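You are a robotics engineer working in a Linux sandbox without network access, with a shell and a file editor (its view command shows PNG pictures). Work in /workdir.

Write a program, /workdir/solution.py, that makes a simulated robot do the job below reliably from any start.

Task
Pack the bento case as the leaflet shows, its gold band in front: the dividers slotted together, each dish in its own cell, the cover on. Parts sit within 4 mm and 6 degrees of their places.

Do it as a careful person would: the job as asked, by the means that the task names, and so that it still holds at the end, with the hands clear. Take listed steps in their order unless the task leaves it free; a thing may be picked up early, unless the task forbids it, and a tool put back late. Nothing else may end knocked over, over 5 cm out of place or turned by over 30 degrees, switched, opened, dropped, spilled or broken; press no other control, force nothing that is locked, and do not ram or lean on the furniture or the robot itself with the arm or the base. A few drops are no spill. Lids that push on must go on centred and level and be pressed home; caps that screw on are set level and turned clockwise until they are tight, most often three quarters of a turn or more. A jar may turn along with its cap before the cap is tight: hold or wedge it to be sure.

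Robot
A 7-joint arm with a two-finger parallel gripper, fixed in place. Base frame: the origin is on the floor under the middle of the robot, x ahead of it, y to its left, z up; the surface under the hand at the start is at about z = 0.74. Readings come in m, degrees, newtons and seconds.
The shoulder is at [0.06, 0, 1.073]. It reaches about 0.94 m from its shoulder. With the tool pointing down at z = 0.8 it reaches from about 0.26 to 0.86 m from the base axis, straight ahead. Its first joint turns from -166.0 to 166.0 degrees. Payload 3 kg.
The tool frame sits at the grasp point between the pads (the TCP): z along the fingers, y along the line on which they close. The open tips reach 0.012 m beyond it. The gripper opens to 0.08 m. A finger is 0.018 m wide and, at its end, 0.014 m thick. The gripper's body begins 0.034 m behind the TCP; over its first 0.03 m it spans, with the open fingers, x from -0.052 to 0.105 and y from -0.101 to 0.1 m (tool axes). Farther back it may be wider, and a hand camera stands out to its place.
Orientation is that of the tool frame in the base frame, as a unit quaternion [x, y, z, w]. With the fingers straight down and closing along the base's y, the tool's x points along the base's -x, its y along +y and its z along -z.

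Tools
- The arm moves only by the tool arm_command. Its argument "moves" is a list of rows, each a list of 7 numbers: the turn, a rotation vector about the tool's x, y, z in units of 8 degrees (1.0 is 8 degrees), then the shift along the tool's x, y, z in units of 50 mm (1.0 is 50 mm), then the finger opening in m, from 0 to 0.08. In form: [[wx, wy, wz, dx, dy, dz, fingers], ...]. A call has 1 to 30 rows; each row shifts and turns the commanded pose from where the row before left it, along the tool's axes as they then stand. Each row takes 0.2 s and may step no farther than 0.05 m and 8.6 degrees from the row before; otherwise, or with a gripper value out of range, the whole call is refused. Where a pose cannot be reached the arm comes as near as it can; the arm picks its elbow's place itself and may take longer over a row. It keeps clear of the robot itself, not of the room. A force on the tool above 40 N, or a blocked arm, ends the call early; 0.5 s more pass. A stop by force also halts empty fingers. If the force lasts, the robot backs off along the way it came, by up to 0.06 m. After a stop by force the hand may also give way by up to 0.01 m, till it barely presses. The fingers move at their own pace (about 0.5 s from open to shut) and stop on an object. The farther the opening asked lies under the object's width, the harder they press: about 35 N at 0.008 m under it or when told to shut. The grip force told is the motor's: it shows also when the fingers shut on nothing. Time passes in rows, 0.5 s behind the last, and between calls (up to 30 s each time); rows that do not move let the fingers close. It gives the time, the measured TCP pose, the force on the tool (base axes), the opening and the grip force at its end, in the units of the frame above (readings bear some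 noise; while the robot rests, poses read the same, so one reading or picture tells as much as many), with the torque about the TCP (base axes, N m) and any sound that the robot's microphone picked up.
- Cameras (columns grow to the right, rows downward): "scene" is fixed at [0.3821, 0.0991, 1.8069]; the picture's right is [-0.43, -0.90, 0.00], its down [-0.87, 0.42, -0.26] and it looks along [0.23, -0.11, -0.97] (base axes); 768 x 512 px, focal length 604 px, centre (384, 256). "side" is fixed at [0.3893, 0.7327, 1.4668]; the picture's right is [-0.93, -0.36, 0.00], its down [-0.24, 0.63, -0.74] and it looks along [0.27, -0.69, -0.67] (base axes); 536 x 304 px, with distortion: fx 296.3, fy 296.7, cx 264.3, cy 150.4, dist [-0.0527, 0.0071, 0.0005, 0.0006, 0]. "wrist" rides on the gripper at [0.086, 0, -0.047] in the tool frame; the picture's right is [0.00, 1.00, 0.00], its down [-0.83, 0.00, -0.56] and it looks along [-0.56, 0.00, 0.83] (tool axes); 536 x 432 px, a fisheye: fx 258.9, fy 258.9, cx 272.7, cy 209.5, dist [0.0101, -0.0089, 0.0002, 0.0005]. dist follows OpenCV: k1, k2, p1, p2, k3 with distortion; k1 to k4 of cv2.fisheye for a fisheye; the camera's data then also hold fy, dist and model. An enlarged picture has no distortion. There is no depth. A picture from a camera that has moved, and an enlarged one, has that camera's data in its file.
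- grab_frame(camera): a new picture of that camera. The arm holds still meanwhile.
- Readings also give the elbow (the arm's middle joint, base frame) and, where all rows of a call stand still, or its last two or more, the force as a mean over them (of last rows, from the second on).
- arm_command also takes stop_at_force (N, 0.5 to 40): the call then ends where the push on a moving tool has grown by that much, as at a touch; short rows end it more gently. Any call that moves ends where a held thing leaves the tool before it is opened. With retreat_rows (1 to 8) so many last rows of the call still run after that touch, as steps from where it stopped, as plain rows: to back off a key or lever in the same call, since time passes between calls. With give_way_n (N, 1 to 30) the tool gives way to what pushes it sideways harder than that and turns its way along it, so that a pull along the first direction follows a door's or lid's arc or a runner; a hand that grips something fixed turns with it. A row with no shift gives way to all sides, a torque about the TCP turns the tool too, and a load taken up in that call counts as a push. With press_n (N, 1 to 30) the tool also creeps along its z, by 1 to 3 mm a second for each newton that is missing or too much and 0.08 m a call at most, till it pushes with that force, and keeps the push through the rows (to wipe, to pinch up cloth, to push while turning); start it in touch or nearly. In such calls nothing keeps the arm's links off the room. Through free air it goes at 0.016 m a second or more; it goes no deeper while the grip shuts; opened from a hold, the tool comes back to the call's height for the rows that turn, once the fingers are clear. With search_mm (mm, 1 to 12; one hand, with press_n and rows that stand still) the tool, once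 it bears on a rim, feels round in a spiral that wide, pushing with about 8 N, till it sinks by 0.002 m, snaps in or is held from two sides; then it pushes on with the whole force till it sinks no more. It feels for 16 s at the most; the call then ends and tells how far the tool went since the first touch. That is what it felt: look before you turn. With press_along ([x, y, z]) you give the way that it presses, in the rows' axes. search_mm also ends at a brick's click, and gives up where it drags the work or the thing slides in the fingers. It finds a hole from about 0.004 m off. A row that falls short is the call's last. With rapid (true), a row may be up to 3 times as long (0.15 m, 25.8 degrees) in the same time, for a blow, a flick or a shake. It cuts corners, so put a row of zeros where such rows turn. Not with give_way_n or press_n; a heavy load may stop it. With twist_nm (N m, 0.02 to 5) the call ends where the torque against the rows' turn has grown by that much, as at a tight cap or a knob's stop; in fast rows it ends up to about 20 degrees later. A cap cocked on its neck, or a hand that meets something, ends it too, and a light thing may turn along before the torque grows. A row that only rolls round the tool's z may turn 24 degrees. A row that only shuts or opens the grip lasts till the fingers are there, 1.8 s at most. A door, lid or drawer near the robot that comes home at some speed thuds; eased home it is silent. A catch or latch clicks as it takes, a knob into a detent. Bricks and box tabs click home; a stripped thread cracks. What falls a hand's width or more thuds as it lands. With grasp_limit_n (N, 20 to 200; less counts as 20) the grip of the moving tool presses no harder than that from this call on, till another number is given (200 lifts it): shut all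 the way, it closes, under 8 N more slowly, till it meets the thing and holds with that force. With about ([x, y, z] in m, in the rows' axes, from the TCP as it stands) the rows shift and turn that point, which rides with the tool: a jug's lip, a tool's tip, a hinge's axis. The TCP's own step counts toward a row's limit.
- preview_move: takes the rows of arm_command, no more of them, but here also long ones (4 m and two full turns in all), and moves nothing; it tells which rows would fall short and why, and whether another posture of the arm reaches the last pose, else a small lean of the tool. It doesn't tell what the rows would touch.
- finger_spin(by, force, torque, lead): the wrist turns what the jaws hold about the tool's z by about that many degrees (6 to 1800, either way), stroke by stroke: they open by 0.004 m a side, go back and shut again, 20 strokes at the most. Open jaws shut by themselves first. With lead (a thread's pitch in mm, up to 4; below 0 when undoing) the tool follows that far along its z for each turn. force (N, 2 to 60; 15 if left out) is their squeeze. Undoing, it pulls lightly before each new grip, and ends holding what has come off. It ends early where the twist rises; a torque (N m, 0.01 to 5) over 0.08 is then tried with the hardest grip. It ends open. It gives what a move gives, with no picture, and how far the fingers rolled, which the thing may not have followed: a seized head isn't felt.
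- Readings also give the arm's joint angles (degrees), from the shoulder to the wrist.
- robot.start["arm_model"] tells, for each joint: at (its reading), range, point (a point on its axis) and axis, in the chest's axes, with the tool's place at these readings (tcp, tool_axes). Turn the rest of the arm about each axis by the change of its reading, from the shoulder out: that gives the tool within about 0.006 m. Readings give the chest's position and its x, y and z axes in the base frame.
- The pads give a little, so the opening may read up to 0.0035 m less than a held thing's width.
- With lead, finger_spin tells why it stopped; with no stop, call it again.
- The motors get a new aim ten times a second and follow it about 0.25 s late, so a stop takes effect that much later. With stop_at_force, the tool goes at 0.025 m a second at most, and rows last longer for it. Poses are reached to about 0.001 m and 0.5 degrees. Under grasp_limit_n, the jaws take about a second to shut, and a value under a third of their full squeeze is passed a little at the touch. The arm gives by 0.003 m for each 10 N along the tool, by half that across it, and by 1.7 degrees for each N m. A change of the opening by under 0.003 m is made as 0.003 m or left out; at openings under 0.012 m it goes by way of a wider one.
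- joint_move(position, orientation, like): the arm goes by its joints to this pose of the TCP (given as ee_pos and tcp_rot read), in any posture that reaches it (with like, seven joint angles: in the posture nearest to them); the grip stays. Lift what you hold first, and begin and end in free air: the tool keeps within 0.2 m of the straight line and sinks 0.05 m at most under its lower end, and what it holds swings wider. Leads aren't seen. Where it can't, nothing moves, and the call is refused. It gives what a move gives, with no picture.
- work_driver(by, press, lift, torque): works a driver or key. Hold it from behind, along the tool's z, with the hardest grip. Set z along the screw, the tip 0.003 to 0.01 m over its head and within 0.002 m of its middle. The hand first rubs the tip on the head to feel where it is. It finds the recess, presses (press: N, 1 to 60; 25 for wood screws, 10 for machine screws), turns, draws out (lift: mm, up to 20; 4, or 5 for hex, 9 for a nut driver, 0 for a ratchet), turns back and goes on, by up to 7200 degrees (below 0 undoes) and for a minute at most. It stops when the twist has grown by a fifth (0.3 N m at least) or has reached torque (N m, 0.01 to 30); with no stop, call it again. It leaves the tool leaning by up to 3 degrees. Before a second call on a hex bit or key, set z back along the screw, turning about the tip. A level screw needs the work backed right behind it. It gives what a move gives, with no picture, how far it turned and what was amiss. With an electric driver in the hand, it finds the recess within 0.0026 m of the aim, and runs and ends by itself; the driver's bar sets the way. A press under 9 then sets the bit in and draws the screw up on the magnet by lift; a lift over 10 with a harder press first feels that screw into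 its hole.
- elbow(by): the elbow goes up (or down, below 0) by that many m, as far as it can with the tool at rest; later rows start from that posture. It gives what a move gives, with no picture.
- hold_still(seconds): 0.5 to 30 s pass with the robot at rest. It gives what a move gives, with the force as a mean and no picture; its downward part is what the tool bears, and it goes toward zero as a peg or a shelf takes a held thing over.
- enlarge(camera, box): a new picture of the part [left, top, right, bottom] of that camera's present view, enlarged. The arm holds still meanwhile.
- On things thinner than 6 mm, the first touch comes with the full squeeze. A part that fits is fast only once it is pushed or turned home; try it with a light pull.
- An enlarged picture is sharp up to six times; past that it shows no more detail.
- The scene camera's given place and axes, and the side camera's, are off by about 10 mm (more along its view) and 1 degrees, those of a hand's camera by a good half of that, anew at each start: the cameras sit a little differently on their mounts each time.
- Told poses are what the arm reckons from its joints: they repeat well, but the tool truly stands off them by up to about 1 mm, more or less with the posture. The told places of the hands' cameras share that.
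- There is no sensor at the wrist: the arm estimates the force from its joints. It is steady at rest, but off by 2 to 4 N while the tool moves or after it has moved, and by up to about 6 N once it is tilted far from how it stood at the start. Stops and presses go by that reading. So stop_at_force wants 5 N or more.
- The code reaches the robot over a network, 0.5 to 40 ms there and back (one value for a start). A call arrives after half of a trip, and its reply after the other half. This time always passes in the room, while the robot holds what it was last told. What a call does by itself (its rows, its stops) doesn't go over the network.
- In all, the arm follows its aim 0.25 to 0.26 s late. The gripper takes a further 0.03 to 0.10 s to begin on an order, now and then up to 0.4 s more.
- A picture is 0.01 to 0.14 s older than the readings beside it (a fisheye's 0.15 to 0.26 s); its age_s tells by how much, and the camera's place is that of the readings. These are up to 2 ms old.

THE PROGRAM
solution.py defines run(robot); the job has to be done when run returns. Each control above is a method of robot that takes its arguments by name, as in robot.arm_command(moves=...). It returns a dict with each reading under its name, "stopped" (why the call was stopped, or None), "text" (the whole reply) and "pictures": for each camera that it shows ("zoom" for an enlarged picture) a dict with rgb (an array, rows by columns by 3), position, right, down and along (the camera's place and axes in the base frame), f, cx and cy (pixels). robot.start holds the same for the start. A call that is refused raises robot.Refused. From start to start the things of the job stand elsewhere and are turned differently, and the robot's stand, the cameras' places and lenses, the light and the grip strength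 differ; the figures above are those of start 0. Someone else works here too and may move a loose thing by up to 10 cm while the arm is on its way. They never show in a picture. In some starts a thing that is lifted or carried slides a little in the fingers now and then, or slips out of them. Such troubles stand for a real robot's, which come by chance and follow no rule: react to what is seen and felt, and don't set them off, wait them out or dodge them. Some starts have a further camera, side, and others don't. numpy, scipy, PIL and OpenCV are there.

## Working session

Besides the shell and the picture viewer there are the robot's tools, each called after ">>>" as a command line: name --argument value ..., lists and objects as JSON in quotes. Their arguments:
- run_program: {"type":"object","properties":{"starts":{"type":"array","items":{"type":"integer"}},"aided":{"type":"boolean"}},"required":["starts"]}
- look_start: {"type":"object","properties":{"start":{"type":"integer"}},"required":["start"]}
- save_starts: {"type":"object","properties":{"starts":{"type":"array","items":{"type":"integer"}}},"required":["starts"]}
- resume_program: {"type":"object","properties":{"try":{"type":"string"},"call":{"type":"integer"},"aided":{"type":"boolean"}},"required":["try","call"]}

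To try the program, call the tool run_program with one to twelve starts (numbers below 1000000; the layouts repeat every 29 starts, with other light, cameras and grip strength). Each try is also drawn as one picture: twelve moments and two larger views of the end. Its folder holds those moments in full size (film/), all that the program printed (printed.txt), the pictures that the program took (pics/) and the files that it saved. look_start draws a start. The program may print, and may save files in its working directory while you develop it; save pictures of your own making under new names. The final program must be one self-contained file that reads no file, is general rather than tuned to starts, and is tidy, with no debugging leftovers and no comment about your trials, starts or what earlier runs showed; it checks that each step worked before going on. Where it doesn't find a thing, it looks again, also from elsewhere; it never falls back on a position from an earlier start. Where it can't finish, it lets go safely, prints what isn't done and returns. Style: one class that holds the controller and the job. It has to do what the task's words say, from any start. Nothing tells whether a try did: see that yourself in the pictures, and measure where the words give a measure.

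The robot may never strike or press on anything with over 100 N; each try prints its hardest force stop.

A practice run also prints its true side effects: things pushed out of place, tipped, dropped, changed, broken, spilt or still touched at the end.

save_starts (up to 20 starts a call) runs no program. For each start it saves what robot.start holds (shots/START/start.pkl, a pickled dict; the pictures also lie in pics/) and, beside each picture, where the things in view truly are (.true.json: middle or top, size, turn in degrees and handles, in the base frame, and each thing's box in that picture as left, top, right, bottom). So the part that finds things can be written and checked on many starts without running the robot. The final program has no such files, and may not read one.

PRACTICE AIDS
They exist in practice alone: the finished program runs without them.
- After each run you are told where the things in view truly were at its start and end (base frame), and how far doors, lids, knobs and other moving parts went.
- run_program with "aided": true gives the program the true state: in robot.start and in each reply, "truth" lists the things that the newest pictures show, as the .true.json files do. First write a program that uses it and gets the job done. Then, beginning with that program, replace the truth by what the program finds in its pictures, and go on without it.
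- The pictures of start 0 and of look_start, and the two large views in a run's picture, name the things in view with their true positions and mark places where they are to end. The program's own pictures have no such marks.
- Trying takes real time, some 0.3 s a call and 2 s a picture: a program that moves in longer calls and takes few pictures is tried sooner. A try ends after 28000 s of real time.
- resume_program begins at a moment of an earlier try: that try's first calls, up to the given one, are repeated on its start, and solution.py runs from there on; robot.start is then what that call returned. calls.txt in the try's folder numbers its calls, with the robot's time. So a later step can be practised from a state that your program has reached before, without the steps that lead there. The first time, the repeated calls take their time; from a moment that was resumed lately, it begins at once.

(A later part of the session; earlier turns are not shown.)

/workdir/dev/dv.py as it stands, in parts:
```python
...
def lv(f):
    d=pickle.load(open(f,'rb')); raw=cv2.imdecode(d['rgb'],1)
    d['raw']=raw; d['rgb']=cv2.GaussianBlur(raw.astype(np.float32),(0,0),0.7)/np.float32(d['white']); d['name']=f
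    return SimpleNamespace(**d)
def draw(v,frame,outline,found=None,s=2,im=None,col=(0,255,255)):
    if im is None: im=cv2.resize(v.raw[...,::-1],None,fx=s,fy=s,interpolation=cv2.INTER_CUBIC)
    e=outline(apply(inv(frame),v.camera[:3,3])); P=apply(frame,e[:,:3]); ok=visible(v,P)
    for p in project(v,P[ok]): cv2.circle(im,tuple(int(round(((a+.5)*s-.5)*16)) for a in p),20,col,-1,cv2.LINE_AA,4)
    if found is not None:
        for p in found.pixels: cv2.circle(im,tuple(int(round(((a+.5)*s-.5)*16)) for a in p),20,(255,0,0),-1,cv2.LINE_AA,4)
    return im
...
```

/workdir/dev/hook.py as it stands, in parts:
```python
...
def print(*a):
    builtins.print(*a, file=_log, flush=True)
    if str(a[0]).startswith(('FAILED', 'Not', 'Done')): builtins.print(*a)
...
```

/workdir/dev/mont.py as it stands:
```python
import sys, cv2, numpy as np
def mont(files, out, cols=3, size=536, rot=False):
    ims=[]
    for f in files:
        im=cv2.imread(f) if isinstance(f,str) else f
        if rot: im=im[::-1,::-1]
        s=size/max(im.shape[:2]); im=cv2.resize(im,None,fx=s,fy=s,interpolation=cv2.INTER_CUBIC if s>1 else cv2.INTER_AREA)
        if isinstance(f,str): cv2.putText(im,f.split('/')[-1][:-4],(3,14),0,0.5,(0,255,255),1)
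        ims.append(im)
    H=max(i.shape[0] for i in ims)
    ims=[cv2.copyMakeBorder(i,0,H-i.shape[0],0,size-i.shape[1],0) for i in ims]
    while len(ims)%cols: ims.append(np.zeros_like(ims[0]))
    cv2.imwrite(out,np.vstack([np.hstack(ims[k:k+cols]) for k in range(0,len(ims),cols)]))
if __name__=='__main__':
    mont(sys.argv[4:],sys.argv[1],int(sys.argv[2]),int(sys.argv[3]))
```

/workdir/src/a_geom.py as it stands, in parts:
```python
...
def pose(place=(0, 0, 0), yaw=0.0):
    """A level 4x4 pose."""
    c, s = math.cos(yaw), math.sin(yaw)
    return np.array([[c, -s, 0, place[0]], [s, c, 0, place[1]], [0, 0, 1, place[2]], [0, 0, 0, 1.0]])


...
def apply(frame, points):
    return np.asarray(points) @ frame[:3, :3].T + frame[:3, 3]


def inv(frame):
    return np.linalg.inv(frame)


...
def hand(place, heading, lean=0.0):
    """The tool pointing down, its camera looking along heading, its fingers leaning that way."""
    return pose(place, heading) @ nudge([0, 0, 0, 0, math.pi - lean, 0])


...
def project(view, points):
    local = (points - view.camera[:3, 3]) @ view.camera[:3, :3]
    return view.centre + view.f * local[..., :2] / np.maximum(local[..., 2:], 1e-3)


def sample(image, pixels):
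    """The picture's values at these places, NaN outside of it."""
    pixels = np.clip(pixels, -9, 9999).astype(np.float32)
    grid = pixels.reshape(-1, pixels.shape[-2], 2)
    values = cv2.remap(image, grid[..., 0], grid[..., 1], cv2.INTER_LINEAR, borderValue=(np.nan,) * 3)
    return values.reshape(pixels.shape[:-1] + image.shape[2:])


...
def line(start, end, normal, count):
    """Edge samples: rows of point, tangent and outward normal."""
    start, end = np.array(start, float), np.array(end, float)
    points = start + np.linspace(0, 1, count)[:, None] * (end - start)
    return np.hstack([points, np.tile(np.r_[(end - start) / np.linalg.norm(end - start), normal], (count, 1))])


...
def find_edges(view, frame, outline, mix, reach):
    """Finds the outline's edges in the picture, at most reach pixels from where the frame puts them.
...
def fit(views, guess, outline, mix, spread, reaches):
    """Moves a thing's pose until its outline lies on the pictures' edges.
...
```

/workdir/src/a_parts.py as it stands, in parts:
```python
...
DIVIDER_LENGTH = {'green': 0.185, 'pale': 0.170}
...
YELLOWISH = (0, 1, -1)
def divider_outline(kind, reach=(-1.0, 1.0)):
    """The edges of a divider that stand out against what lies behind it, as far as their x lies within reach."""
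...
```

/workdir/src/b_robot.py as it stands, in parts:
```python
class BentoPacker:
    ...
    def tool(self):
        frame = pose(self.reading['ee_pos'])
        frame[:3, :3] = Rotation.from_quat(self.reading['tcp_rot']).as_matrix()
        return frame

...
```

```bash
cd /workdir; cat src/a_parts.py src/a_parts2.py src/a_parts3.py src/e_cover.py; cat dev/hook.py dev/full.py dev/sm.py dev/sh.py dev/dv.py dev/ed.py
```

```text
# ---------------------------------------------------------------- the dividers

# A divider's frame lies in the middle of its top, x along it.
DIVIDER_TOP, DIVIDER_HEIGHT, DIVIDER_HALF = 0.033, 0.024, 0.002
DIVIDER_LENGTH = {'green': 0.185, 'pale': 0.170}
CHAMFER = (0.0015, 0.003)
DIVIDER_COLOUR = {'green': (102, 127, 66), 'pale': (169, 146, 112)}
YELLOWISH = (0, 1, -1)


def divider_outline(kind, reach=(-1.0, 1.0)):
    """The edges of a divider that stand out against what lies behind it, as far as their x lies within reach."""
    end = DIVIDER_LENGTH[kind] / 2

    def outline(eye):
        edges = []
        for side in (-1, 1):
            if side * eye[1] < DIVIDER_HALF + 0.01 * eye[2]:
                top = line((0.003 - end, side * DIVIDER_HALF, 0), (end - 0.003, side * DIVIDER_HALF, 0), side * Y, 90)
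                edges.append(top[np.abs(np.abs(top[:, 0]) - SLOTS[0]) > 0.006])
            slope = (end - side * eye[0]) / eye[2]
            x, z = (end - CHAMFER[0], 0) if slope > 0.5 else (end, -CHAMFER[1])
            z = z if slope > 0 else CHAMFER[1] - DIVIDER_HEIGHT
            edges.append(line((side * x, -0.0007, z), (side * x, 0.0007, z), side * X, 8))
        edges = np.vstack(edges)
        return edges[(edges[:, 0] > reach[0]) & (edges[:, 0] < reach[1])]

    return outline


def fit_divider(view, kind, guess, reach):
    """Fits a divider whose height is known: first its near end, which may have slid, then its sides."""
    end = DIVIDER_LENGTH[kind] / 2
    middle = apply(guess, line((0.004 - end, 0, 0), (0.03 - end, 0, 0), Y, 20)[:, :3])
    glow = view.rgb @ np.float32(YELLOWISH)
    level = np.nan_to_num(np.percentile(sample(glow, project(view, middle)), 70))
    flat = SimpleNamespace(**{**vars(view), 'rgb': np.minimum(glow, 0.6 * level)[..., None]})
    for _ in range(2):
        guess, support = fit([view], guess, divider_outline(kind, (0.002 - end, reach)), YELLOWISH,
                             [1e-5, 0.003, 1e-5, 1e-5, 1e-5, 0.03], (16, 6, 2))
        guess, tip = fit([flat], guess, divider_outline(kind, (-1, 0.002 - end)), (1,), [0.02] + [1e-5] * 5, (60, 10, 3))
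    return guess if support > 0.5 and tip > 0.2 else None


def spot_dividers(view, table, kind, half=0.3):
    """Upright dividers of that kind in the picture as (score, pose), the best first."""
    step, end = 0.0015, DIVIDER_LENGTH[kind] / 2
    rgb, points = plan_view(view, pose(aim_point(view, table + DIVIDER_TOP)), half, step)
    light = np.nan_to_num(rgb[..., 1] - rgb[..., 2]) / np.percentile(view.rgb[..., 1], 80)
    glow = np.float32(likeness(rgb, DIVIDER_COLOUR[kind], 0.06) * light)
    ridge = np.clip(2 * glow / np.maximum(cv2.dilate(glow, np.ones((11, 11))), 0.12) - 0.8, 0, 1)
    grid = np.stack([*np.meshgrid(*[np.arange(-70, 71) * step] * 2), np.zeros((141, 141))], -1)
    yaws, scores = np.arange(0, 180, 2) * DEG, []
    for yaw in yaws:
        along, across = np.abs(apply(pose(yaw=-yaw), grid)[..., :2]).transpose(2, 0, 1)
        middle, flanks = ((along < end) * np.exp(-((across - d) / 0.0015) ** 2) for d in (0, 0.011))
        kernel = middle / middle.sum() - flanks / flanks.sum()
        scores.append(cv2.filter2D(np.float32(ridge), -1, np.float32(kernel), borderType=cv2.BORDER_CONSTANT))
    score, turn, found = np.max(scores, 0), np.argmax(scores, 0), []
    while score.max() > 0.4:
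        cell = np.unravel_index(score.argmax(), score.shape)
        found.append((score[cell], pose(points[cell], yaws[turn[cell]])))
        score[(np.abs(apply(inv(found[-1][1]), points)[..., :2]) < (2 * end, 0.015)).all(-1)] = 0
    return found


# ---------------------------------------------------------------- the dishes

# A dish's frame lies in the middle of its rim.
DISH_RADIUS, DISH_BORE = 0.0232, 0.0206
RIM_ON_TRAY, RIM_IN_CASE = 0.041, 0.048
CELL = (0.06067, 0.05583)

# For each dish: its cell (column, row) on the leaflet, its rim's and its food's colour,
# and how often the food's pattern repeats in a turn.
DISHES = {
    'blue omelette': ((-1, 1), (49, 55, 75), (124, 103, 46), 2),
    'yellow black bean': ((0, 1), (126, 105, 54), (28, 25, 21), 8),
    'green radish': ((1, 1), (60, 77, 61), (147, 112, 119), 2),
    'teal carrot': ((-1, 0), (48, 70, 67), (115, 60, 23), 3),
    'purple knotweed': ((0, 0), (78, 62, 91), (96, 103, 73), 6),
    'white pork': ((1, 0), (114, 112, 109), (85, 62, 43), 2),
    'pink soy bean': ((-1, -1), (123, 93, 97), (51, 72, 31), 8),
    'brown rice': ((0, -1), (86, 64, 52), (142, 139, 135), 12),
    'orange plum': ((1, -1), (113, 74, 47), (75, 28, 27), 3),
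}
STRIPED = ('blue omelette', 'white pork')   # these foods lie in strips along the dish's x
PATTERN_SLACK = {'green radish': 26 * DEG, 'yellow black bean': 6 * DEG, 'brown rice': math.pi}   # they tell no finer


def rings(view, dish, radii):
    """The picture's colours on circles about the dish's middle, as radii by angles by colours."""
    points = np.array([circle(radius, 0, count=72)[:, :3] for radius in radii])
    return sample(view.rgb, project(view, apply(dish, points)))


def name_dish(view, dish):
    """The dish that has these colours, whatever the brightness, and how much they differ."""
    seen = np.r_[np.median(rings(view, dish, [0.0219])[0], 0), rings(view, dish, np.arange(4, 16) * 1e-3).mean((0, 1))]
    differences = {name: np.std(np.log((seen + 4) / (np.r_[rim, food] + 4))) for name, (_, rim, food, _) in DISHES.items()}
    name = min(differences, key=differences.get)
    return name, np.nan_to_num(differences[name], nan=9)


def fit_dish(view, guess):
    """Fits the rim's inner edge near the guess; gives a score (1 is perfect), the dish's name and its pose."""
    millimetre = 0.001 * view.f / np.linalg.norm(guess[:3, 3] - view.camera[:3, 3])
    dish, support = fit([view], guess, lambda eye: circle(DISH_BORE, 0, -1), (1, 1, 1), [0.002] * 2 + [1e-5] * 4,
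                        (1 + millimetre, 2))
    name, difference = name_dish(view, dish)
    return support - 2.5 * difference, name, dish


def spot_dishes(view, centre, half):
    """The dishes, by name, whose rims lie at the centre's level and within half of it."""
    step = 0.001
    rgb, points = plan_view(view, pose(centre), half + DISH_RADIUS, step)
    slope = np.nan_to_num(np.gradient(cv2.GaussianBlur(np.log(rgb.sum(-1) + 20), (0, 0), 0.8), step))
    slope /= np.hypot(*slope) + 15
    offsets = np.mgrid[-24:25, -24:25] * step
    radius = np.hypot(*offsets) + 1e-9
    ring = np.exp(-((radius - DISH_BORE) / 0.0008) ** 2)
    score = sum(cv2.filter2D(np.float32(s), -1, np.float32(ring * o / radius / ring.sum())) for s, o in zip(slope, offsets))
    peaks = (score == maximum_filter(score, 7)) & (score > 0.3)
    fits = [fit_dish(view, pose(place)) for place in points[peaks][np.argsort(-score[peaks])[:40]]]
    return {name: dish for quality, name, dish in sorted(fits, key=lambda f: f[0]) if quality > 0.42}


def pattern_yaw(view, name, dish):
    """The yaw that the food's pattern shows, the nearest to the dish's present one among equal turns."""
    food, repeats = shifted(dish, 0.002 * Z), DISHES[name][3]
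    if name in STRIPED:
        shade = np.log(np.nan_to_num(plan_view(view, food, 0.012, 0.0005)[0]).sum(-1) + 30)
        down, right = np.gradient(cv2.GaussianBlur(shade, (0, 0), 1.0))
        wave = -((right + 1j * down) ** 2)[np.hypot(*np.mgrid[-24:25, -24:25]) < 20].sum()
    else:
        wave = np.fft.ifft(np.nan_to_num(rings(view, food, np.arange(6, 20) * 1e-3)).sum((0, 2)))[repeats]
    turn = np.angle(wave) / repeats
    return yaw_of(dish) + (turn if abs(turn) > PATTERN_SLACK.get(name, 0) else 0)


# ---------------------------------------------------------------- the cover

# The cover's frame lies in the middle of its top, x along its longer sides.
COVER_HALF, COVER_HEIGHT, COVER_WALL = (0.1025, 0.095), 0.056, 0.004
COVER_LEVELS = (0.065, 0.056, 0.088)   # its top over the table: on the board, on the table, on the case's walls
COVER_SEAT = pose(0.032 * Z)
KNOB_RADIUS, KNOB_TOP, KNOB_HEAD = 0.0137, 0.026, 0.015


def knob_outline(eye):
    """The silhouette of the knob's head: its top's far edge and its foot's near edge."""
    top, foot = circle(KNOB_RADIUS, KNOB_TOP - 0.0025), circle(KNOB_RADIUS, KNOB_TOP - KNOB_HEAD)
    facing = ((eye - top[:, :3]) * top[:, 6:]).sum(1) > 0
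    return np.vstack([top[~facing], foot[facing & (np.abs(top[:, 6:8] @ eye[:2]) < 0.7 * np.hypot(*eye[:2]))]])


def cover_outline(inset=0.0):
    """The edges round the cover's top."""
    edges = []
    for axis, (out, along) in enumerate(((X, Y), (Y, X))):
        for side in (out, -out):
            middle, end = side * (COVER_HALF[axis] - inset) - COVER_WALL * Z, along * (COVER_HALF[1 - axis] - 0.008)
            edges.append(line(middle - end, middle + end, side, 80))
    return np.vstack(edges)


COVER_EDGES = np.array([cover_outline(0.0), cover_outline(COVER_WALL)])


def cover_score(view, cover):
    """The share of the cover's sides along which both faces of its wall show as edges, however faint."""
    points, out = COVER_EDGES[..., :3], COVER_EDGES[..., 6:]
    inside, outside = (np.log(sample(view.rgb, project(view, apply(cover, points + d * out))).sum(-1) + 30)
                       for d in (-0.0008, 0.0008))
    step = np.where(visible(view, apply(cover, points)), np.nan_to_num(inside - outside), 0)
    step = np.abs(step.reshape(2, -1, 10).mean(2))
    return np.mean(np.sqrt(np.prod(step / (step + 0.06), 0)))


def fit_cover(views, guess):
    """Moves the cover's pose to where it scores best; gives the pose and the score."""
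    def moved(four):
        return guess @ pose(0.001 * four[:3], four[3] * DEG)

    def cost(four):
        return 0.002 * four @ four - np.mean([cover_score(view, moved(four)) for view in views])

    best = minimize(cost, np.zeros(4), method='Nelder-Mead',
                    options={'initial_simplex': np.vstack([np.zeros(4), np.eye(4)]), 'xatol': 0.05, 'fatol': 0.001})
    return moved(best.x), -best.fun


def spot_knobs(view, level, half):
    """The darkest round spots at that level in the picture, the best first."""
    step = 0.0015
    rgb, points = plan_view(view, pose(aim_point(view, level)), half, step)
    shade = np.log(rgb.max(-1) + 10)
    radius, angle = np.hypot(*np.mgrid[-18:19, -18:19]) * step, np.arctan2(*np.mgrid[-18:19, -18:19])
    around = [correlate(shade, (np.abs(radius - 0.024) < 0.003) & (np.cos(angle - turn) > 0.9)) for turn in np.arange(8) * 45 * DEG]
    score = np.nan_to_num(np.min(around, 0) - correlate(np.nan_to_num(shade, nan=9), radius < KNOB_RADIUS - 0.002))
    peaks = (score == maximum_filter(score, 15)) & (score > 0.15)
    return points[peaks][np.argsort(-score[peaks])[:4]]


def spot_cover(view, top, half=0.3):
    """The best match for the cover with its top at that level, and its score."""
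    best = (0.0, None)
    for place in spot_knobs(view, top + KNOB_TOP - 0.005, half):
        knob, support = fit([view], at_height(pose(place), top), knob_outline, (-1, -1, -1), [0.003] * 2 + [1e-5] * 4, (8, 4, 2))
        for yaw in np.arange(180) * DEG if support > 0.5 else ():
            cover = pose(knob[:3, 3], yaw)
            best = max(best, (cover_score(view, cover), cover), key=lambda match: match[0])
    return fit_cover([view], best[1]) if best[1] is not None else (None, 0.0)

    # ------------------------------------------------------------ the cover

    def find_cover(self, hint):
        """Looks for the cover and measures it from above."""
        self.opening = 0.08
        for view in self.search(hint):
            cover, score = max((spot_cover(view, self.table + level) for level in COVER_LEVELS), key=lambda match: match[1])
            self.note('cover seen', score)
            if score > 0.3:
                views = [self.look(cover[:3, 3], 0.25, 8 * DEG, bearing(cover[:3, 3]) + turn * DEG) for turn in (90, 0)]
                cover, score = max((spot_cover(views[0], self.table + level, 0.1) for level in COVER_LEVELS), key=lambda match: match[1])
                if score > 0.3:
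                    cover, score = fit_cover(views, cover)
                    self.note('cover measured', score, cover[:3, 3], yaw_of(cover) / DEG)
                    if score > 0.4:
                        return cover
        raise RuntimeError('the cover is not to be seen')

    def cover_grip(self, cover):
        """The tool's pose on the knob, and the cover's pose in it, for the least turning on the way to the case."""
        seat = self.case @ COVER_SEAT
        cover = pose(cover[:3, 3], yaw_of(seat) + wrap(yaw_of(cover) - yaw_of(seat), math.pi))
        options = []
        for heading, lean in product(np.arange(4) * 90 * DEG, range(0, 16, 3)):
            grip = hand((KNOB_TOP - 0.006) * Z, heading, lean * DEG)
            tools = [tool for low in (cover @ grip, seat @ grip) for tool in (low, at_height(low, self.table + CARRY))]
            cost = 99 * (not all(reachable(tool, 0.003) for tool in tools)) + lean + sum(abs(wrist_turn(tool)) for tool in tools)
            options.append((cost, cover @ grip, inv(grip)))
        return min(options, key=lambda option: option[0])[1:]

    def seat_cover(self, held):
        """Lowers the held cover over the walls, turning it a little this way and that while it rides on them."""
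        self.over_case(COVER_SEAT @ inv(held))
        for turn in (0, 1, -1, 2, -2, 3, -3):
            seat = self.case @ COVER_SEAT @ pose(yaw=turn * DEG)
            self.move(shifted(seat, 0.04 * Z) @ inv(held), pace=0.015)
            proud = self.lower(shifted(seat, -0.0015 * Z) @ inv(held))
            self.note('COVER', turn, proud * 1e3)
            if proud < 0.016:
                return True
        return False

    def move_cover(self, cover):
        """Takes the cover by its knob and puts it on the case, or back where it stood if it does not go on."""
        take, held = self.cover_grip(cover)
        clear = pose(apply(self.row(), apply(inv(self.row()), cover[:3, 3]) * X - 0.02 * Y), yaw_of(take @ held))
        clear = at_height(clear @ inv(held), self.table + CARRY)
        self.opening = 0.045
        self.travel(shifted(take, 0.025 * Z))
        if self.lower(take) < 0.004 and self.grasp(2 * KNOB_RADIUS, 0.003):
            with suppress(self.Slipped):
                self.move(shifted(take, 0.02 * Z), pace=0.01)
                self.travel(clear, pace=0.025)
                if not self.seat_cover(held):
                    self.travel(clear, pace=0.025)
                    self.travel(shifted(take, 0.02 * Z), pace=0.025)
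                    self.lower(take)
        self.release(0.045)

    def cover_is_on(self):
        self.opening = 0.08
        view = self.view_case(8 * DEG)
        cover, score = fit_cover([view], self.case @ COVER_SEAT)
        off = six_of(inv(self.case @ COVER_SEAT) @ cover)
        self.note('cover on', score, off * [1e3, 1e3, 1e3, 57.3, 57.3, 57.3])
        return score > 0.35 and np.abs(off[:3]).max() < 0.004

    def put_cover_on(self):
        self.tag = 'cover'
        hint = self.beside_case(0.25)
        for _ in range(5):
            self.move_cover(self.find_cover(hint))
            hint = at_height(self.aim, self.case[2, 3])[:3, 3]
            if self.cover_is_on():
                return
        raise RuntimeError('the cover does not go on')

    # ------------------------------------------------------------ the job

    def let_go(self):
        """Sets down what the hand holds and draws the hand clear."""
        if self.holding:
            with suppress(self.Slipped):
                self.lower(at_height(self.aim, self.table + TIP))
        self.release(min(0.08, self.reading['grip_width'] + 0.01))
        self.move(at_height(self.aim, max(self.aim[2, 3], self.table + CARRY)))

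    def pack(self):
        steps = {'the case with its band in front': self.set_out_case, 'the dividers': self.fit_dividers,
                 'the dishes': self.pack_dishes, 'the cover': self.put_cover_on}
        for done, step in enumerate(steps.values()):
            try:
                step()
            except (RuntimeError, self.robot.Refused) as trouble:
                self.let_go()
                print(f'Not done: {", ".join(list(steps)[done:])} ({trouble}).')
                return
        print('Done: the bento case is packed.')


import pickle, time, builtins
_log = open('log.txt', 'w')
def print(*a):
    builtins.print(*a, file=_log, flush=True)
    if str(a[0]).startswith(('FAILED', 'Not', 'Done')): builtins.print(*a)
class Rec(BentoPacker):
    count = 0
    tag = ''
    def snap(self, field=35 * DEG):
        v = super().snap(field)
        Rec.count += 1
        d = dict(vars(v)); d['rgb'] = cv2.imencode('.png', self._raw['rgb'])[1]; d['white'] = self.white
        d.update(truth=self._truth, case=self.case, table=self.table, clock=self.reading['clock'], width=self.reading['grip_width'])
        pickle.dump(d, open(f'v{Rec.count:03d}_{self.tag}.pkl', 'wb'))
        return v
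    def __init__(self, robot):
        me = self
        class Spy:
            Refused = robot.Refused; start = robot.start
            def __getattr__(s, n): return getattr(robot, n)
            def enlarge(s, **k):
                r = robot.enlarge(**k); me._raw = r['pictures']['zoom']; me._truth = r.get('truth'); return r
            def arm_command(s, **k):
                r = robot.arm_command(**k)
                extra = [l for l in r['text'].split('\n') if not l.startswith(('clock', 'ee_pos', 'tcp_rot', 'contact_f', 'mean f', 'moment', 'grip_w', 'finger_f', 'joint', 'elbow', 'chest', 'stops so far'))]
                if extra or me.verbose: print('   ~', r['clock'], r['ee_pos'], r['contact_force'], r['grip_width'], r['finger_force'], [e[:70] for e in extra])
                return r
        super().__init__(Spy())
    verbose = False
def run(robot):
    b = Rec(robot)
    b.pack()
    if b._truth:
        b.opening = .08
        b.tag = 'end'; b.look(b.case[:3, 3], .27, 10 * DEG)
        T = {t['name']: t for t in b._truth}; C = pose(T['bento case']['centre'], T['bento case']['yaw'] * DEG)
        for t in b._truth:
            n = t['name'][:-5]
            rel = apply(inv(C @ (b.cell(n) if n in DISHES else pose())), t['centre']) * 1e3
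            print('TRUE', t['name'], np.round(rel), wrap(t['yaw'] - T['bento case']['yaw'], 360), t['tilt'])
"""Short summary of the logs of one run number."""
import sys,glob,re,numpy as np
for d in sorted(glob.glob(f'/workdir/runs/{sys.argv[1]}_start*')):
    L=open(d+'/log.txt').read().split('\n')
    def nums(l): return [float(x) for x in re.findall(r'-?\d+\.?\d*(?:e-?\d+)?',l.split(']',1)[1] if l.startswith('[') else l)]
    P=[nums(l) for l in L if 'PACKED' in l]
    print('==',d.split('/')[-1],[l for l in L if l.startswith(('Done','Not'))],'t',[l for l in L if l.startswith('[')][-1].split(']')[0][1:])
    print('  proud',[round(nums(l)[0],1) for l in L if 'PROUD' in l],'seated',[(round(nums(l)[0],2),round(max(nums(l)[1:]),1)) for l in L if 'SEATED' in l])
    if P: print('  packed',[round(float(np.hypot(p[0],p[1])),1) for p in P],'grips',sum(' grip ' in l for l in L),'sync',sum('SYNC' in l for l in L),'cover',[nums(l) for l in L if 'COVER' in l],[round(nums(l)[0],2) for l in L if 'cover ' in l and l.startswith('[')])
    for l in L:
        if re.search(r"SLIPPED|MISSED|REFUSED|AMISS \['|level|out of reach|blocked|backed|LOST",l): print('    ',l[:150])
    T=[l for l in L if l.startswith('TRUE') and 'leaflet' not in l and 'tray' not in l and 'board' not in l]
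    D=[nums(l) for l in T if 'dish' in l]
    if D: print('  true dishes',len(D),'max',round(max(np.hypot(d[0],d[1]) for d in D),1),'yaw',[d[3] for d in D if abs(d[3])>3],'div z',[nums(l)[2] for l in T if 'divider' in l],'cover',[nums(l) for l in T if 'cover' in l])
import sys
from dv import *
d,cols,size=sys.argv[1],int(sys.argv[2]),int(sys.argv[3]); ims=[]
for tag in sys.argv[4:]:
    dd=d
    if ':' in tag: dd,tag=tag.split(':')
    for f in sorted(glob.glob(f'/workdir/runs/{dd}/v*_{tag}.pkl') or glob.glob(f'/workdir/runs/{dd}/v{tag}_*.pkl')):
        im=lv(f).raw[...,::-1].copy(); cv2.putText(im,f.split('/')[-1][1:-4],(3,16),0,.6,(255,0,255),2); ims.append(im)
mont(ims,'/workdir/tmp/a.png',cols,size)
import sys, glob, pickle, importlib.util, os
import numpy as np, cv2
from types import SimpleNamespace
from mont import mont
_src=''.join(open(f).read() for f in sorted(glob.glob('/workdir/src/*.py')))
exec(compile(_src,'src','exec'))
def lv(f):
    d=pickle.load(open(f,'rb')); raw=cv2.imdecode(d['rgb'],1)
    d['raw']=raw; d['rgb']=cv2.GaussianBlur(raw.astype(np.float32),(0,0),0.7)/np.float32(d['white']); d['name']=f
    return SimpleNamespace(**d)
def draw(v,frame,outline,found=None,s=2,im=None,col=(0,255,255)):
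    if im is None: im=cv2.resize(v.raw[...,::-1],None,fx=s,fy=s,interpolation=cv2.INTER_CUBIC)
    e=outline(apply(inv(frame),v.camera[:3,3])); P=apply(frame,e[:,:3]); ok=visible(v,P)
    for p in project(v,P[ok]): cv2.circle(im,tuple(int(round(((a+.5)*s-.5)*16)) for a in p),20,col,-1,cv2.LINE_AA,4)
    if found is not None:
        for p in found.pixels: cv2.circle(im,tuple(int(round(((a+.5)*s-.5)*16)) for a in p),20,(255,0,0),-1,cv2.LINE_AA,4)
    return im
def R(x,n=2): return np.round(np.array(x,float),n).tolist()
MM=np.array([1e3,1e3,1e3,57.3,57.3,57.3])
import glob
def sub(a,b,n=1):
    hits=[f for f in sorted(glob.glob('/workdir/src/*.py')) if a in open(f).read()]
    assert len(hits)==1,(hits,a)
    s=open(hits[0]).read(); assert n is None or s.count(a)==n,(s.count(a),a)
    open(hits[0],'w').write(s.replace(a,b))
def cut(a,b,new):
    hits=[f for f in sorted(glob.glob('/workdir/src/*.py')) if a in open(f).read()]
    assert len(hits)==1,(hits,a)
    s=open(hits[0]).read(); i=s.index(a); j=s.index(b,i+1) if b else len(s)
    open(hits[0],'w').write(s[:i]+new+s[j:])
```

```bash
cd /workdir; tail -60 runs/029_start112/log.txt | cut -c1-170; echo; cat runs/029_start113/log.txt | cut -c1-170; ls runs/029_start113
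```

```text
[374] took [1.79, 0.2, 2.4, 0.12, -0.12, 0.0] [22.3, 67.9, 4.2, 53.6, 1.6, 55.7, -64.2]
[380] sight case 0.9798 [-0.36, -0.11, -0.02, 1.13]
[384] set down 3.7 0.0458 [1.7, -0.16, 2.2, 0.02, -0.14, 0.11]
[389] sight case 0.9659 [0.0217, -0.0555, 0.0347, 0.0108]
[389] sight yellow black bean [1.51, 0.88, 0.0]
[389] PACKED yellow black bean [1.49, 0.94, 0.0]
[394] sight white pork [2.02, -0.48, 0.02]
[394] grip white pork 1.0 -18.61 -12.0 0.0
[400] grasp 45.8 43.2
[400] took [2.18, -0.28, 3.0, -0.08, -0.01, -0.13] [28.3, 71.1, -14.0, 51.2, 11.5, 47.6, 16.2]
[405] sight case 1.0 [1.27, -1.11, 0.5, 1.07]
[409] set down 4.1 0.0458 [1.95, -0.85, 2.6, -0.08, -0.19, -0.12]
[414] sight case 0.9778 [0.017, -0.1137, 0.2692, 0.14]
[414] sight white pork [1.09, -2.3, -0.2]
[414] grip white pork 1.0 -24.36 -0.0 0.0
[420] grasp 45.8 42.7
[420] took [1.89, -0.14, 2.1, -0.01, -0.32, 0.06] [45.1, 43.8, -13.6, 98.9, 14.4, 39.0, 15.4]
[424] sight case 0.8993 [-0.062, 0.1758, 0.025, -0.505]
[428] set down 3.8 0.0458 [1.83, -0.37, 2.3, -0.01, -0.32, -0.12]
[433] sight case 0.9923 [0.0902, 0.0215, 0.2219, -0.2991]
[433] sight white pork [1.13, -1.21, 0.11]
[433] PACKED white pork [1.04, -1.22, 0.13]
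[441] sight teal carrot [-0.0468, -0.8701, 0.5236]
[441] grip teal carrot 0.0 164.26 27.0 0.0
[450] sight teal carrot [0.1166, -0.1096, -0.2787]
[450] grip teal carrot 0.0 163.99 27.0 0.0
[459] sight teal carrot [-0.0926, 0.0507, 0.089]
[459] grip teal carrot 0.0 164.07 27.0 0.0
[469] sight teal carrot [-0.0438, 0.014, -0.0204]
[469] grip teal carrot 0.0 164.05 27.0 0.0
[478] sight teal carrot [0.0482, -0.0088, -0.2393]
[478] grip teal carrot 0.0 163.81 27.0 0.0
[484] grasp 45.8 43.1
[484] took [1.71, -0.07, 4.1, -0.13, -0.23, 0.06] [13.0, 72.5, 5.5, 52.3, -23.6, 30.7, -148.4]
[490] set down 5.4 0.0458 [1.88, 0.12, 3.9, -0.05, -0.31, 0.06]
[496] sight teal carrot [1.23, -0.69, -0.21]
[496] grip teal carrot 1.0 -16.27 -0.0 0.0
[510] sight teal carrot [0.5769, 0.0543, 0.8839]
[510] grip teal carrot 1.0 -15.35 -0.0 0.0
[519] sight teal carrot [-0.2862, 0.2451, -0.2976]
[519] grip teal carrot 1.0 -15.68 -0.0 0.0
[529] sight teal carrot [-0.0346, 0.0005, 0.3858]
[529] grip teal carrot 1.0 -15.29 -0.0 0.0
Not done: the dishes, the cover (the teal carrot dish does not get into its cell).
TRUE bento case [-0.  0.  0.] 0.0 0
TRUE long green divider [ -0. -28.   4.] -180.0 0
TRUE short pale divider [31.  0.  4.] 90.0 0
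TRUE long green divider [ 0. 28.  4.] -180.0 0
TRUE short pale divider [-31.   0.   4.] 90.0 0
TRUE clear cover [-247.   61.   34.] -6.0 0
TRUE blue omelette dish [ 1.  0. -2.] 0.0 0
TRUE yellow black bean dish [ 2.  2. -2.] 0.0 0
TRUE green radish dish [ 2.  0. -2.] 1.0 0
TRUE teal carrot dish [325.   1.  -8.] -6.0 0
TRUE purple knotweed dish [ 2.  0. -2.] 0.0 0
TRUE white pork dish [ 2. -1. -2.] 1.0 0
TRUE pink soy bean dish [-0. -1. -2.] 0.0 0
TRUE brown rice dish [ 2. -1. -2.] 0.0 0
TRUE orange plum dish [ 2.  0. -2.] 1.0 0
TRUE bento leaflet [ 20. 271. 117.] -7.0 0

[0] rough case 0.7866 [0.6646, -0.0304, 0.772]
[27] calibrated 0.7891 [4.56, -5.7, 10.57, 0.15, -0.38, -0.48] [0.6524, -0.0446, 0.7715] -90.22
[36] divider [0.6832, 0.3253, 0.7725] -10.0 0.0
[41] grasp 2.9 44.1
[48] sight case 0.7383 [-0.2148, 0.2325, 0.0073, -0.3112]
[52] held [0.58, 0.87, 4.44]
[52] sight case 0.7314 [0.0153, -0.3157, -0.6241, -0.2016]
[62] PROUD 0.3107
[68] sight case 0.7344 [0.3, 1.36, 0.37, 3.4]
[68] SEATED 0.9149 [-1.28, -1.41]
[76] SYNC [29.1, 25.7, -2.1, 83.3, 0.7, 83.2, -0.6]
[80] divider [0.6835, 0.3523, 0.7725] -10.0 0.0
[85] grasp 2.9 43.7
[92] sight case 0.7695 [0.2836, 0.1005, 0.0868, -0.4294]
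[95] held [0.71, 1.11, 1.04]
[95] sight case 0.8023 [-0.4443, 0.2352, -0.6951, 0.3702]
[104] PROUD -0.2078
[110] sight case 0.875 [0.09, 2.65, 0.15, 0.75]
[110] SEATED 0.9149 [-0.1358, -0.3865]
[140] SYNC [-32.5, 8.6, -2.1, 106.2, 0.1, 74.3, -0.5]
[154] SYNC [43.6, -8.4, 1.8, 127.0, 0.0, 70.7, -0.5]
[170] SYNC [-53.2, -8.5, -1.3, 127.2, -0.4, 70.3, 0.0]
Not done: the dividers, the dishes, the cover (no pale divider could be taken).
TRUE bento case [0. 0. 0.] 0.0 0
TRUE long green divider [  0. -29.   4.] -180.0 0
TRUE short pale divider [-452.   28.    5.] 89.0 0
TRUE long green divider [ 0. 27.  4.] -180.0 0
TRUE short pale divider [-425.   28.    5.] 89.0 0
TRUE clear cover [-237.   24.   34.] -1.0 0
TRUE blue omelette dish [423. -37.  -8.] 0.0 0
TRUE yellow black bean dish [206.  37.  -8.] 0.0 0
TRUE green radish dish [ 223. -111.   -8.] 0.0 0
TRUE teal carrot dish [423.  93.  -8.] 0.0 0
TRUE purple knotweed dish [206. -55.  -8.] 0.0 0
TRUE white pork dish [223.  93.  -8.] 0.0 0
TRUE pink soy bean dish [423.   1.  -8.] 0.0 0
TRUE brown rice dish [206.  75.  -8.] 0.0 0
TRUE orange plum dish [223.  75.  -8.] 0.0 0
TRUE bento leaflet [  0. 288. 117.] 3.0 0
calls.txt
film
film.png
log.txt
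pics
printed.txt
solution.py
v001_cal.pkl
v002_cal.pkl
v003_cal.pkl
v004_cal.pkl
v005_cal.pkl
v006_cal.pkl
v007_cal.pkl
v008_cal.pkl
v009_green.pkl
v010_green.pkl
v011_green.pkl
v012_green.pkl
v013_green.pkl
v014_green.pkl
v015_green.pkl
v016_green.pkl
v017_green.pkl
v018_green.pkl
v019_green.pkl
v020_green.pkl
v021_pale.pkl
v022_pale.pkl
v023_pale.pkl
v024_pale.pkl
v025_pale.pkl
v026_pale.pkl
v027_pale.pkl
v028_pale.pkl
v029_pale.pkl
v030_pale.pkl
v031_end.pkl
```

```bash
cd /workdir; tail -50 runs/029_start112/calls.txt | cut -c1-260; cd dev; python sh.py 029_start113 3 500 021 022 023 024 025 026
```

```text
333 478.0 s hold_still
334 478.1 s enlarge
335 480.1 s arm_command
336 481.8 s arm_command
337 482.5 s arm_command
338 483.6 s arm_command
339 485.0 s arm_command
340 487.5 s arm_command
341 489.6 s arm_command
342 490.3 s arm_command
343 491.4 s arm_command
344 492.7 s arm_command
345 494.0 s arm_command
346 495.6 s hold_still
347 495.6 s enlarge
348 502.4 s arm_command
349 504.1 s arm_command
350 504.8 s arm_command
351 505.7 s arm_command
352 506.9 s arm_command
353 508.4 s arm_command
354 509.9 s hold_still
355 509.9 s enlarge
356 511.8 s arm_command
357 513.5 s arm_command
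358 514.2 s arm_command
359 515.1 s arm_command
360 516.3 s arm_command
361 517.8 s arm_command
362 519.3 s hold_still
363 519.3 s enlarge
364 521.2 s arm_command
365 523.0 s arm_command
366 523.7 s arm_command
367 524.6 s arm_command
368 525.7 s arm_command
369 527.2 s arm_command
370 528.8 s hold_still
371 528.8 s enlarge
372 530.6 s arm_command
373 532.4 s arm_command
374 533.1 s arm_command
375 534.0 s arm_command
376 535.1 s arm_command
377 536.2 s arm_command
378 537.4 s arm_command
379 538.5 s arm_command
380 540.9 s arm_command
381 542.4 s hold_still
382 542.4 s enlarge
```

View /workdir/tmp/a.png

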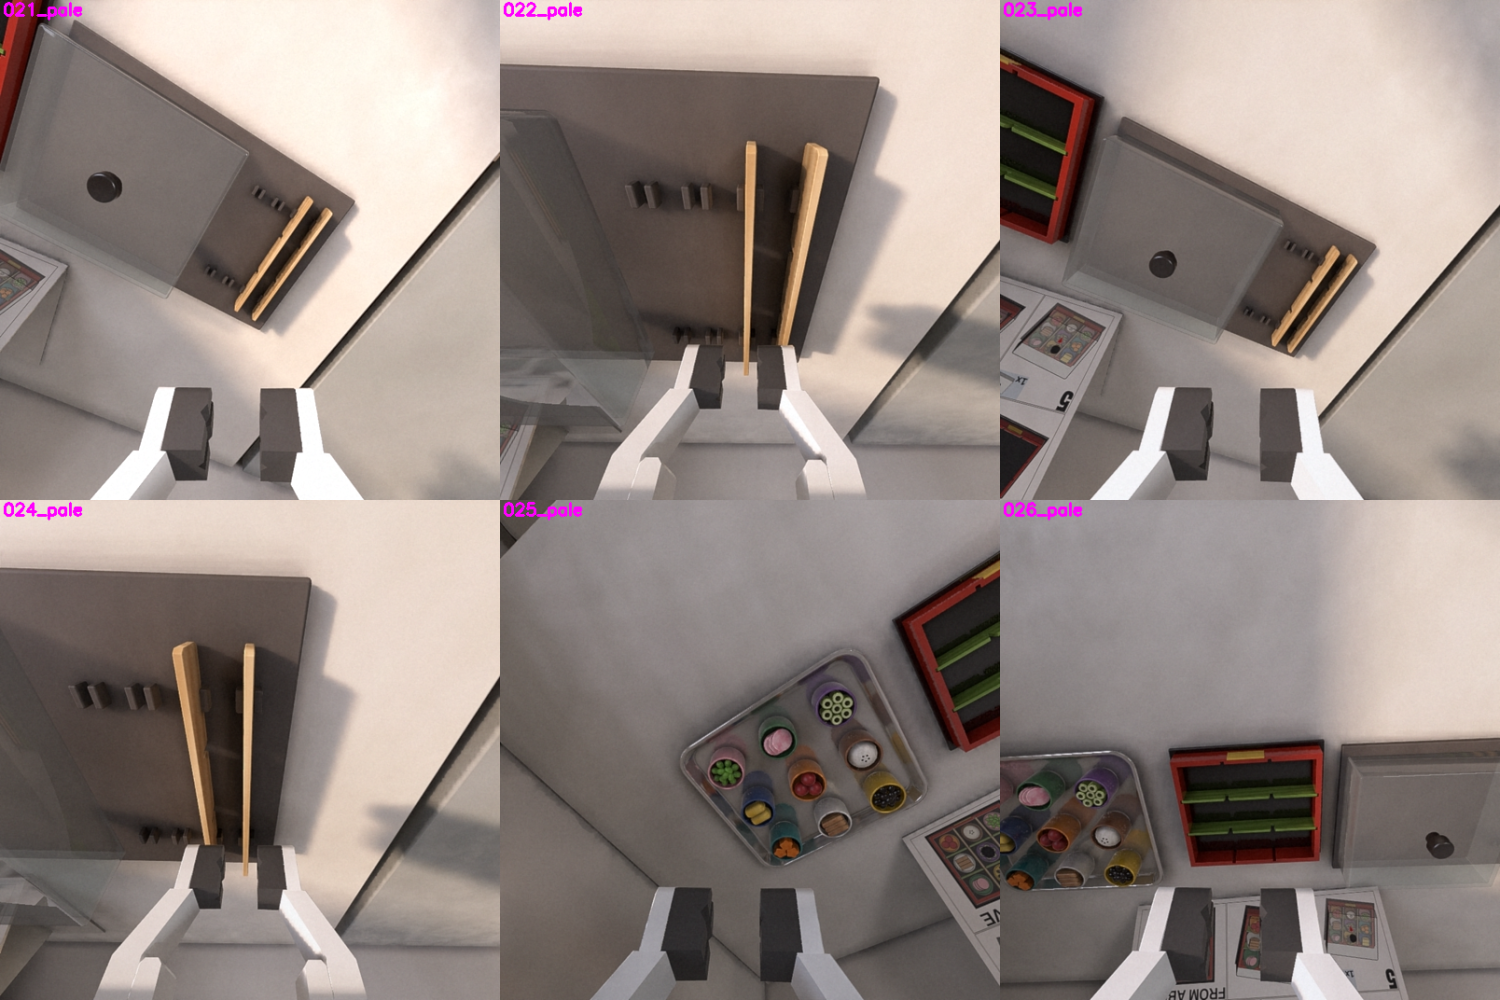

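```bash
cd /workdir/dev; cat > f1.py <<'E'
from dv import *
ims=[]
for n in ('022','024'):
    v=lv(f'/workdir/runs/029_start113/v{n}_pale.pkl')
    guess=v.tool@pose((0,0,0.045))@inv(hand((-0.01,0,0.003),0,0))
    kind='pale'; reach=1.0
    end = DIVIDER_LENGTH[kind] / 2
    middle = apply(guess, line((0.004 - end, 0, 0), (0.03 - end, 0, 0), Y, 20)[:, :3])
    glow = v.rgb @ np.float32(YELLOWISH)
    level = np.nan_to_num(np.percentile(sample(glow, project(v, middle)), 70))
    print(level, v.white, guess[:3,3])
    flat = SimpleNamespace(**{**vars(v), 'rgb': np.minimum(glow, 0.6 * level)[..., None]})
    for _ in range(2):
        guess, support = fit([v], guess, divider_outline(kind, (0.002 - end, reach)), YELLOWISH,[1e-5, 0.003, 1e-5, 1e-5, 1e-5, 0.03], (16, 6, 2))
        guess, tip = fit([flat], guess, divider_outline(kind, (-1, 0.002 - end)), (1,), [0.02] + [1e-5] * 5, (60, 10, 3))
        print(support,tip,guess[:3,3])
    f=find_edges(v,guess,divider_outline(kind),YELLOWISH,2)
    ims.append(draw(v,guess,divider_outline(kind),f))
    ims.append(cv2.resize(np.uint8(np.clip(glow*4+60,0,255))[...,None].repeat(3,2),None,fx=2,fy=2))
    print([ (t['name'],t['centre']) for t in v.truth if 'pale' in t['name']])
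mont(ims,'/workdir/tmp/a.png',2,800)
E
python f1.py
```

```text
11.772051 [1.02782012 0.98217272 0.99000715] [0.68230421 0.37700093 0.77250484]
0.9933333333333333 0.0 [0.68230159 0.37921554 0.77251636]
1.0 0.0 [0.68230175 0.37921715 0.77251668]
[('short pale divider', [0.684, 0.406, 0.761]), ('short pale divider', [0.684, 0.379, 0.761])]
10.773421 [1.02782012 0.98217272 0.99000715] [0.68184896 0.40452926 0.77244884]
1.0 0.0 [0.6818491  0.40613891 0.77245302]
0.9875 0.0 [0.68184923 0.40614002 0.77245331]
[('short pale divider', [0.684, 0.406, 0.761]), ('short pale divider', [0.684, 0.379, 0.761])]
```

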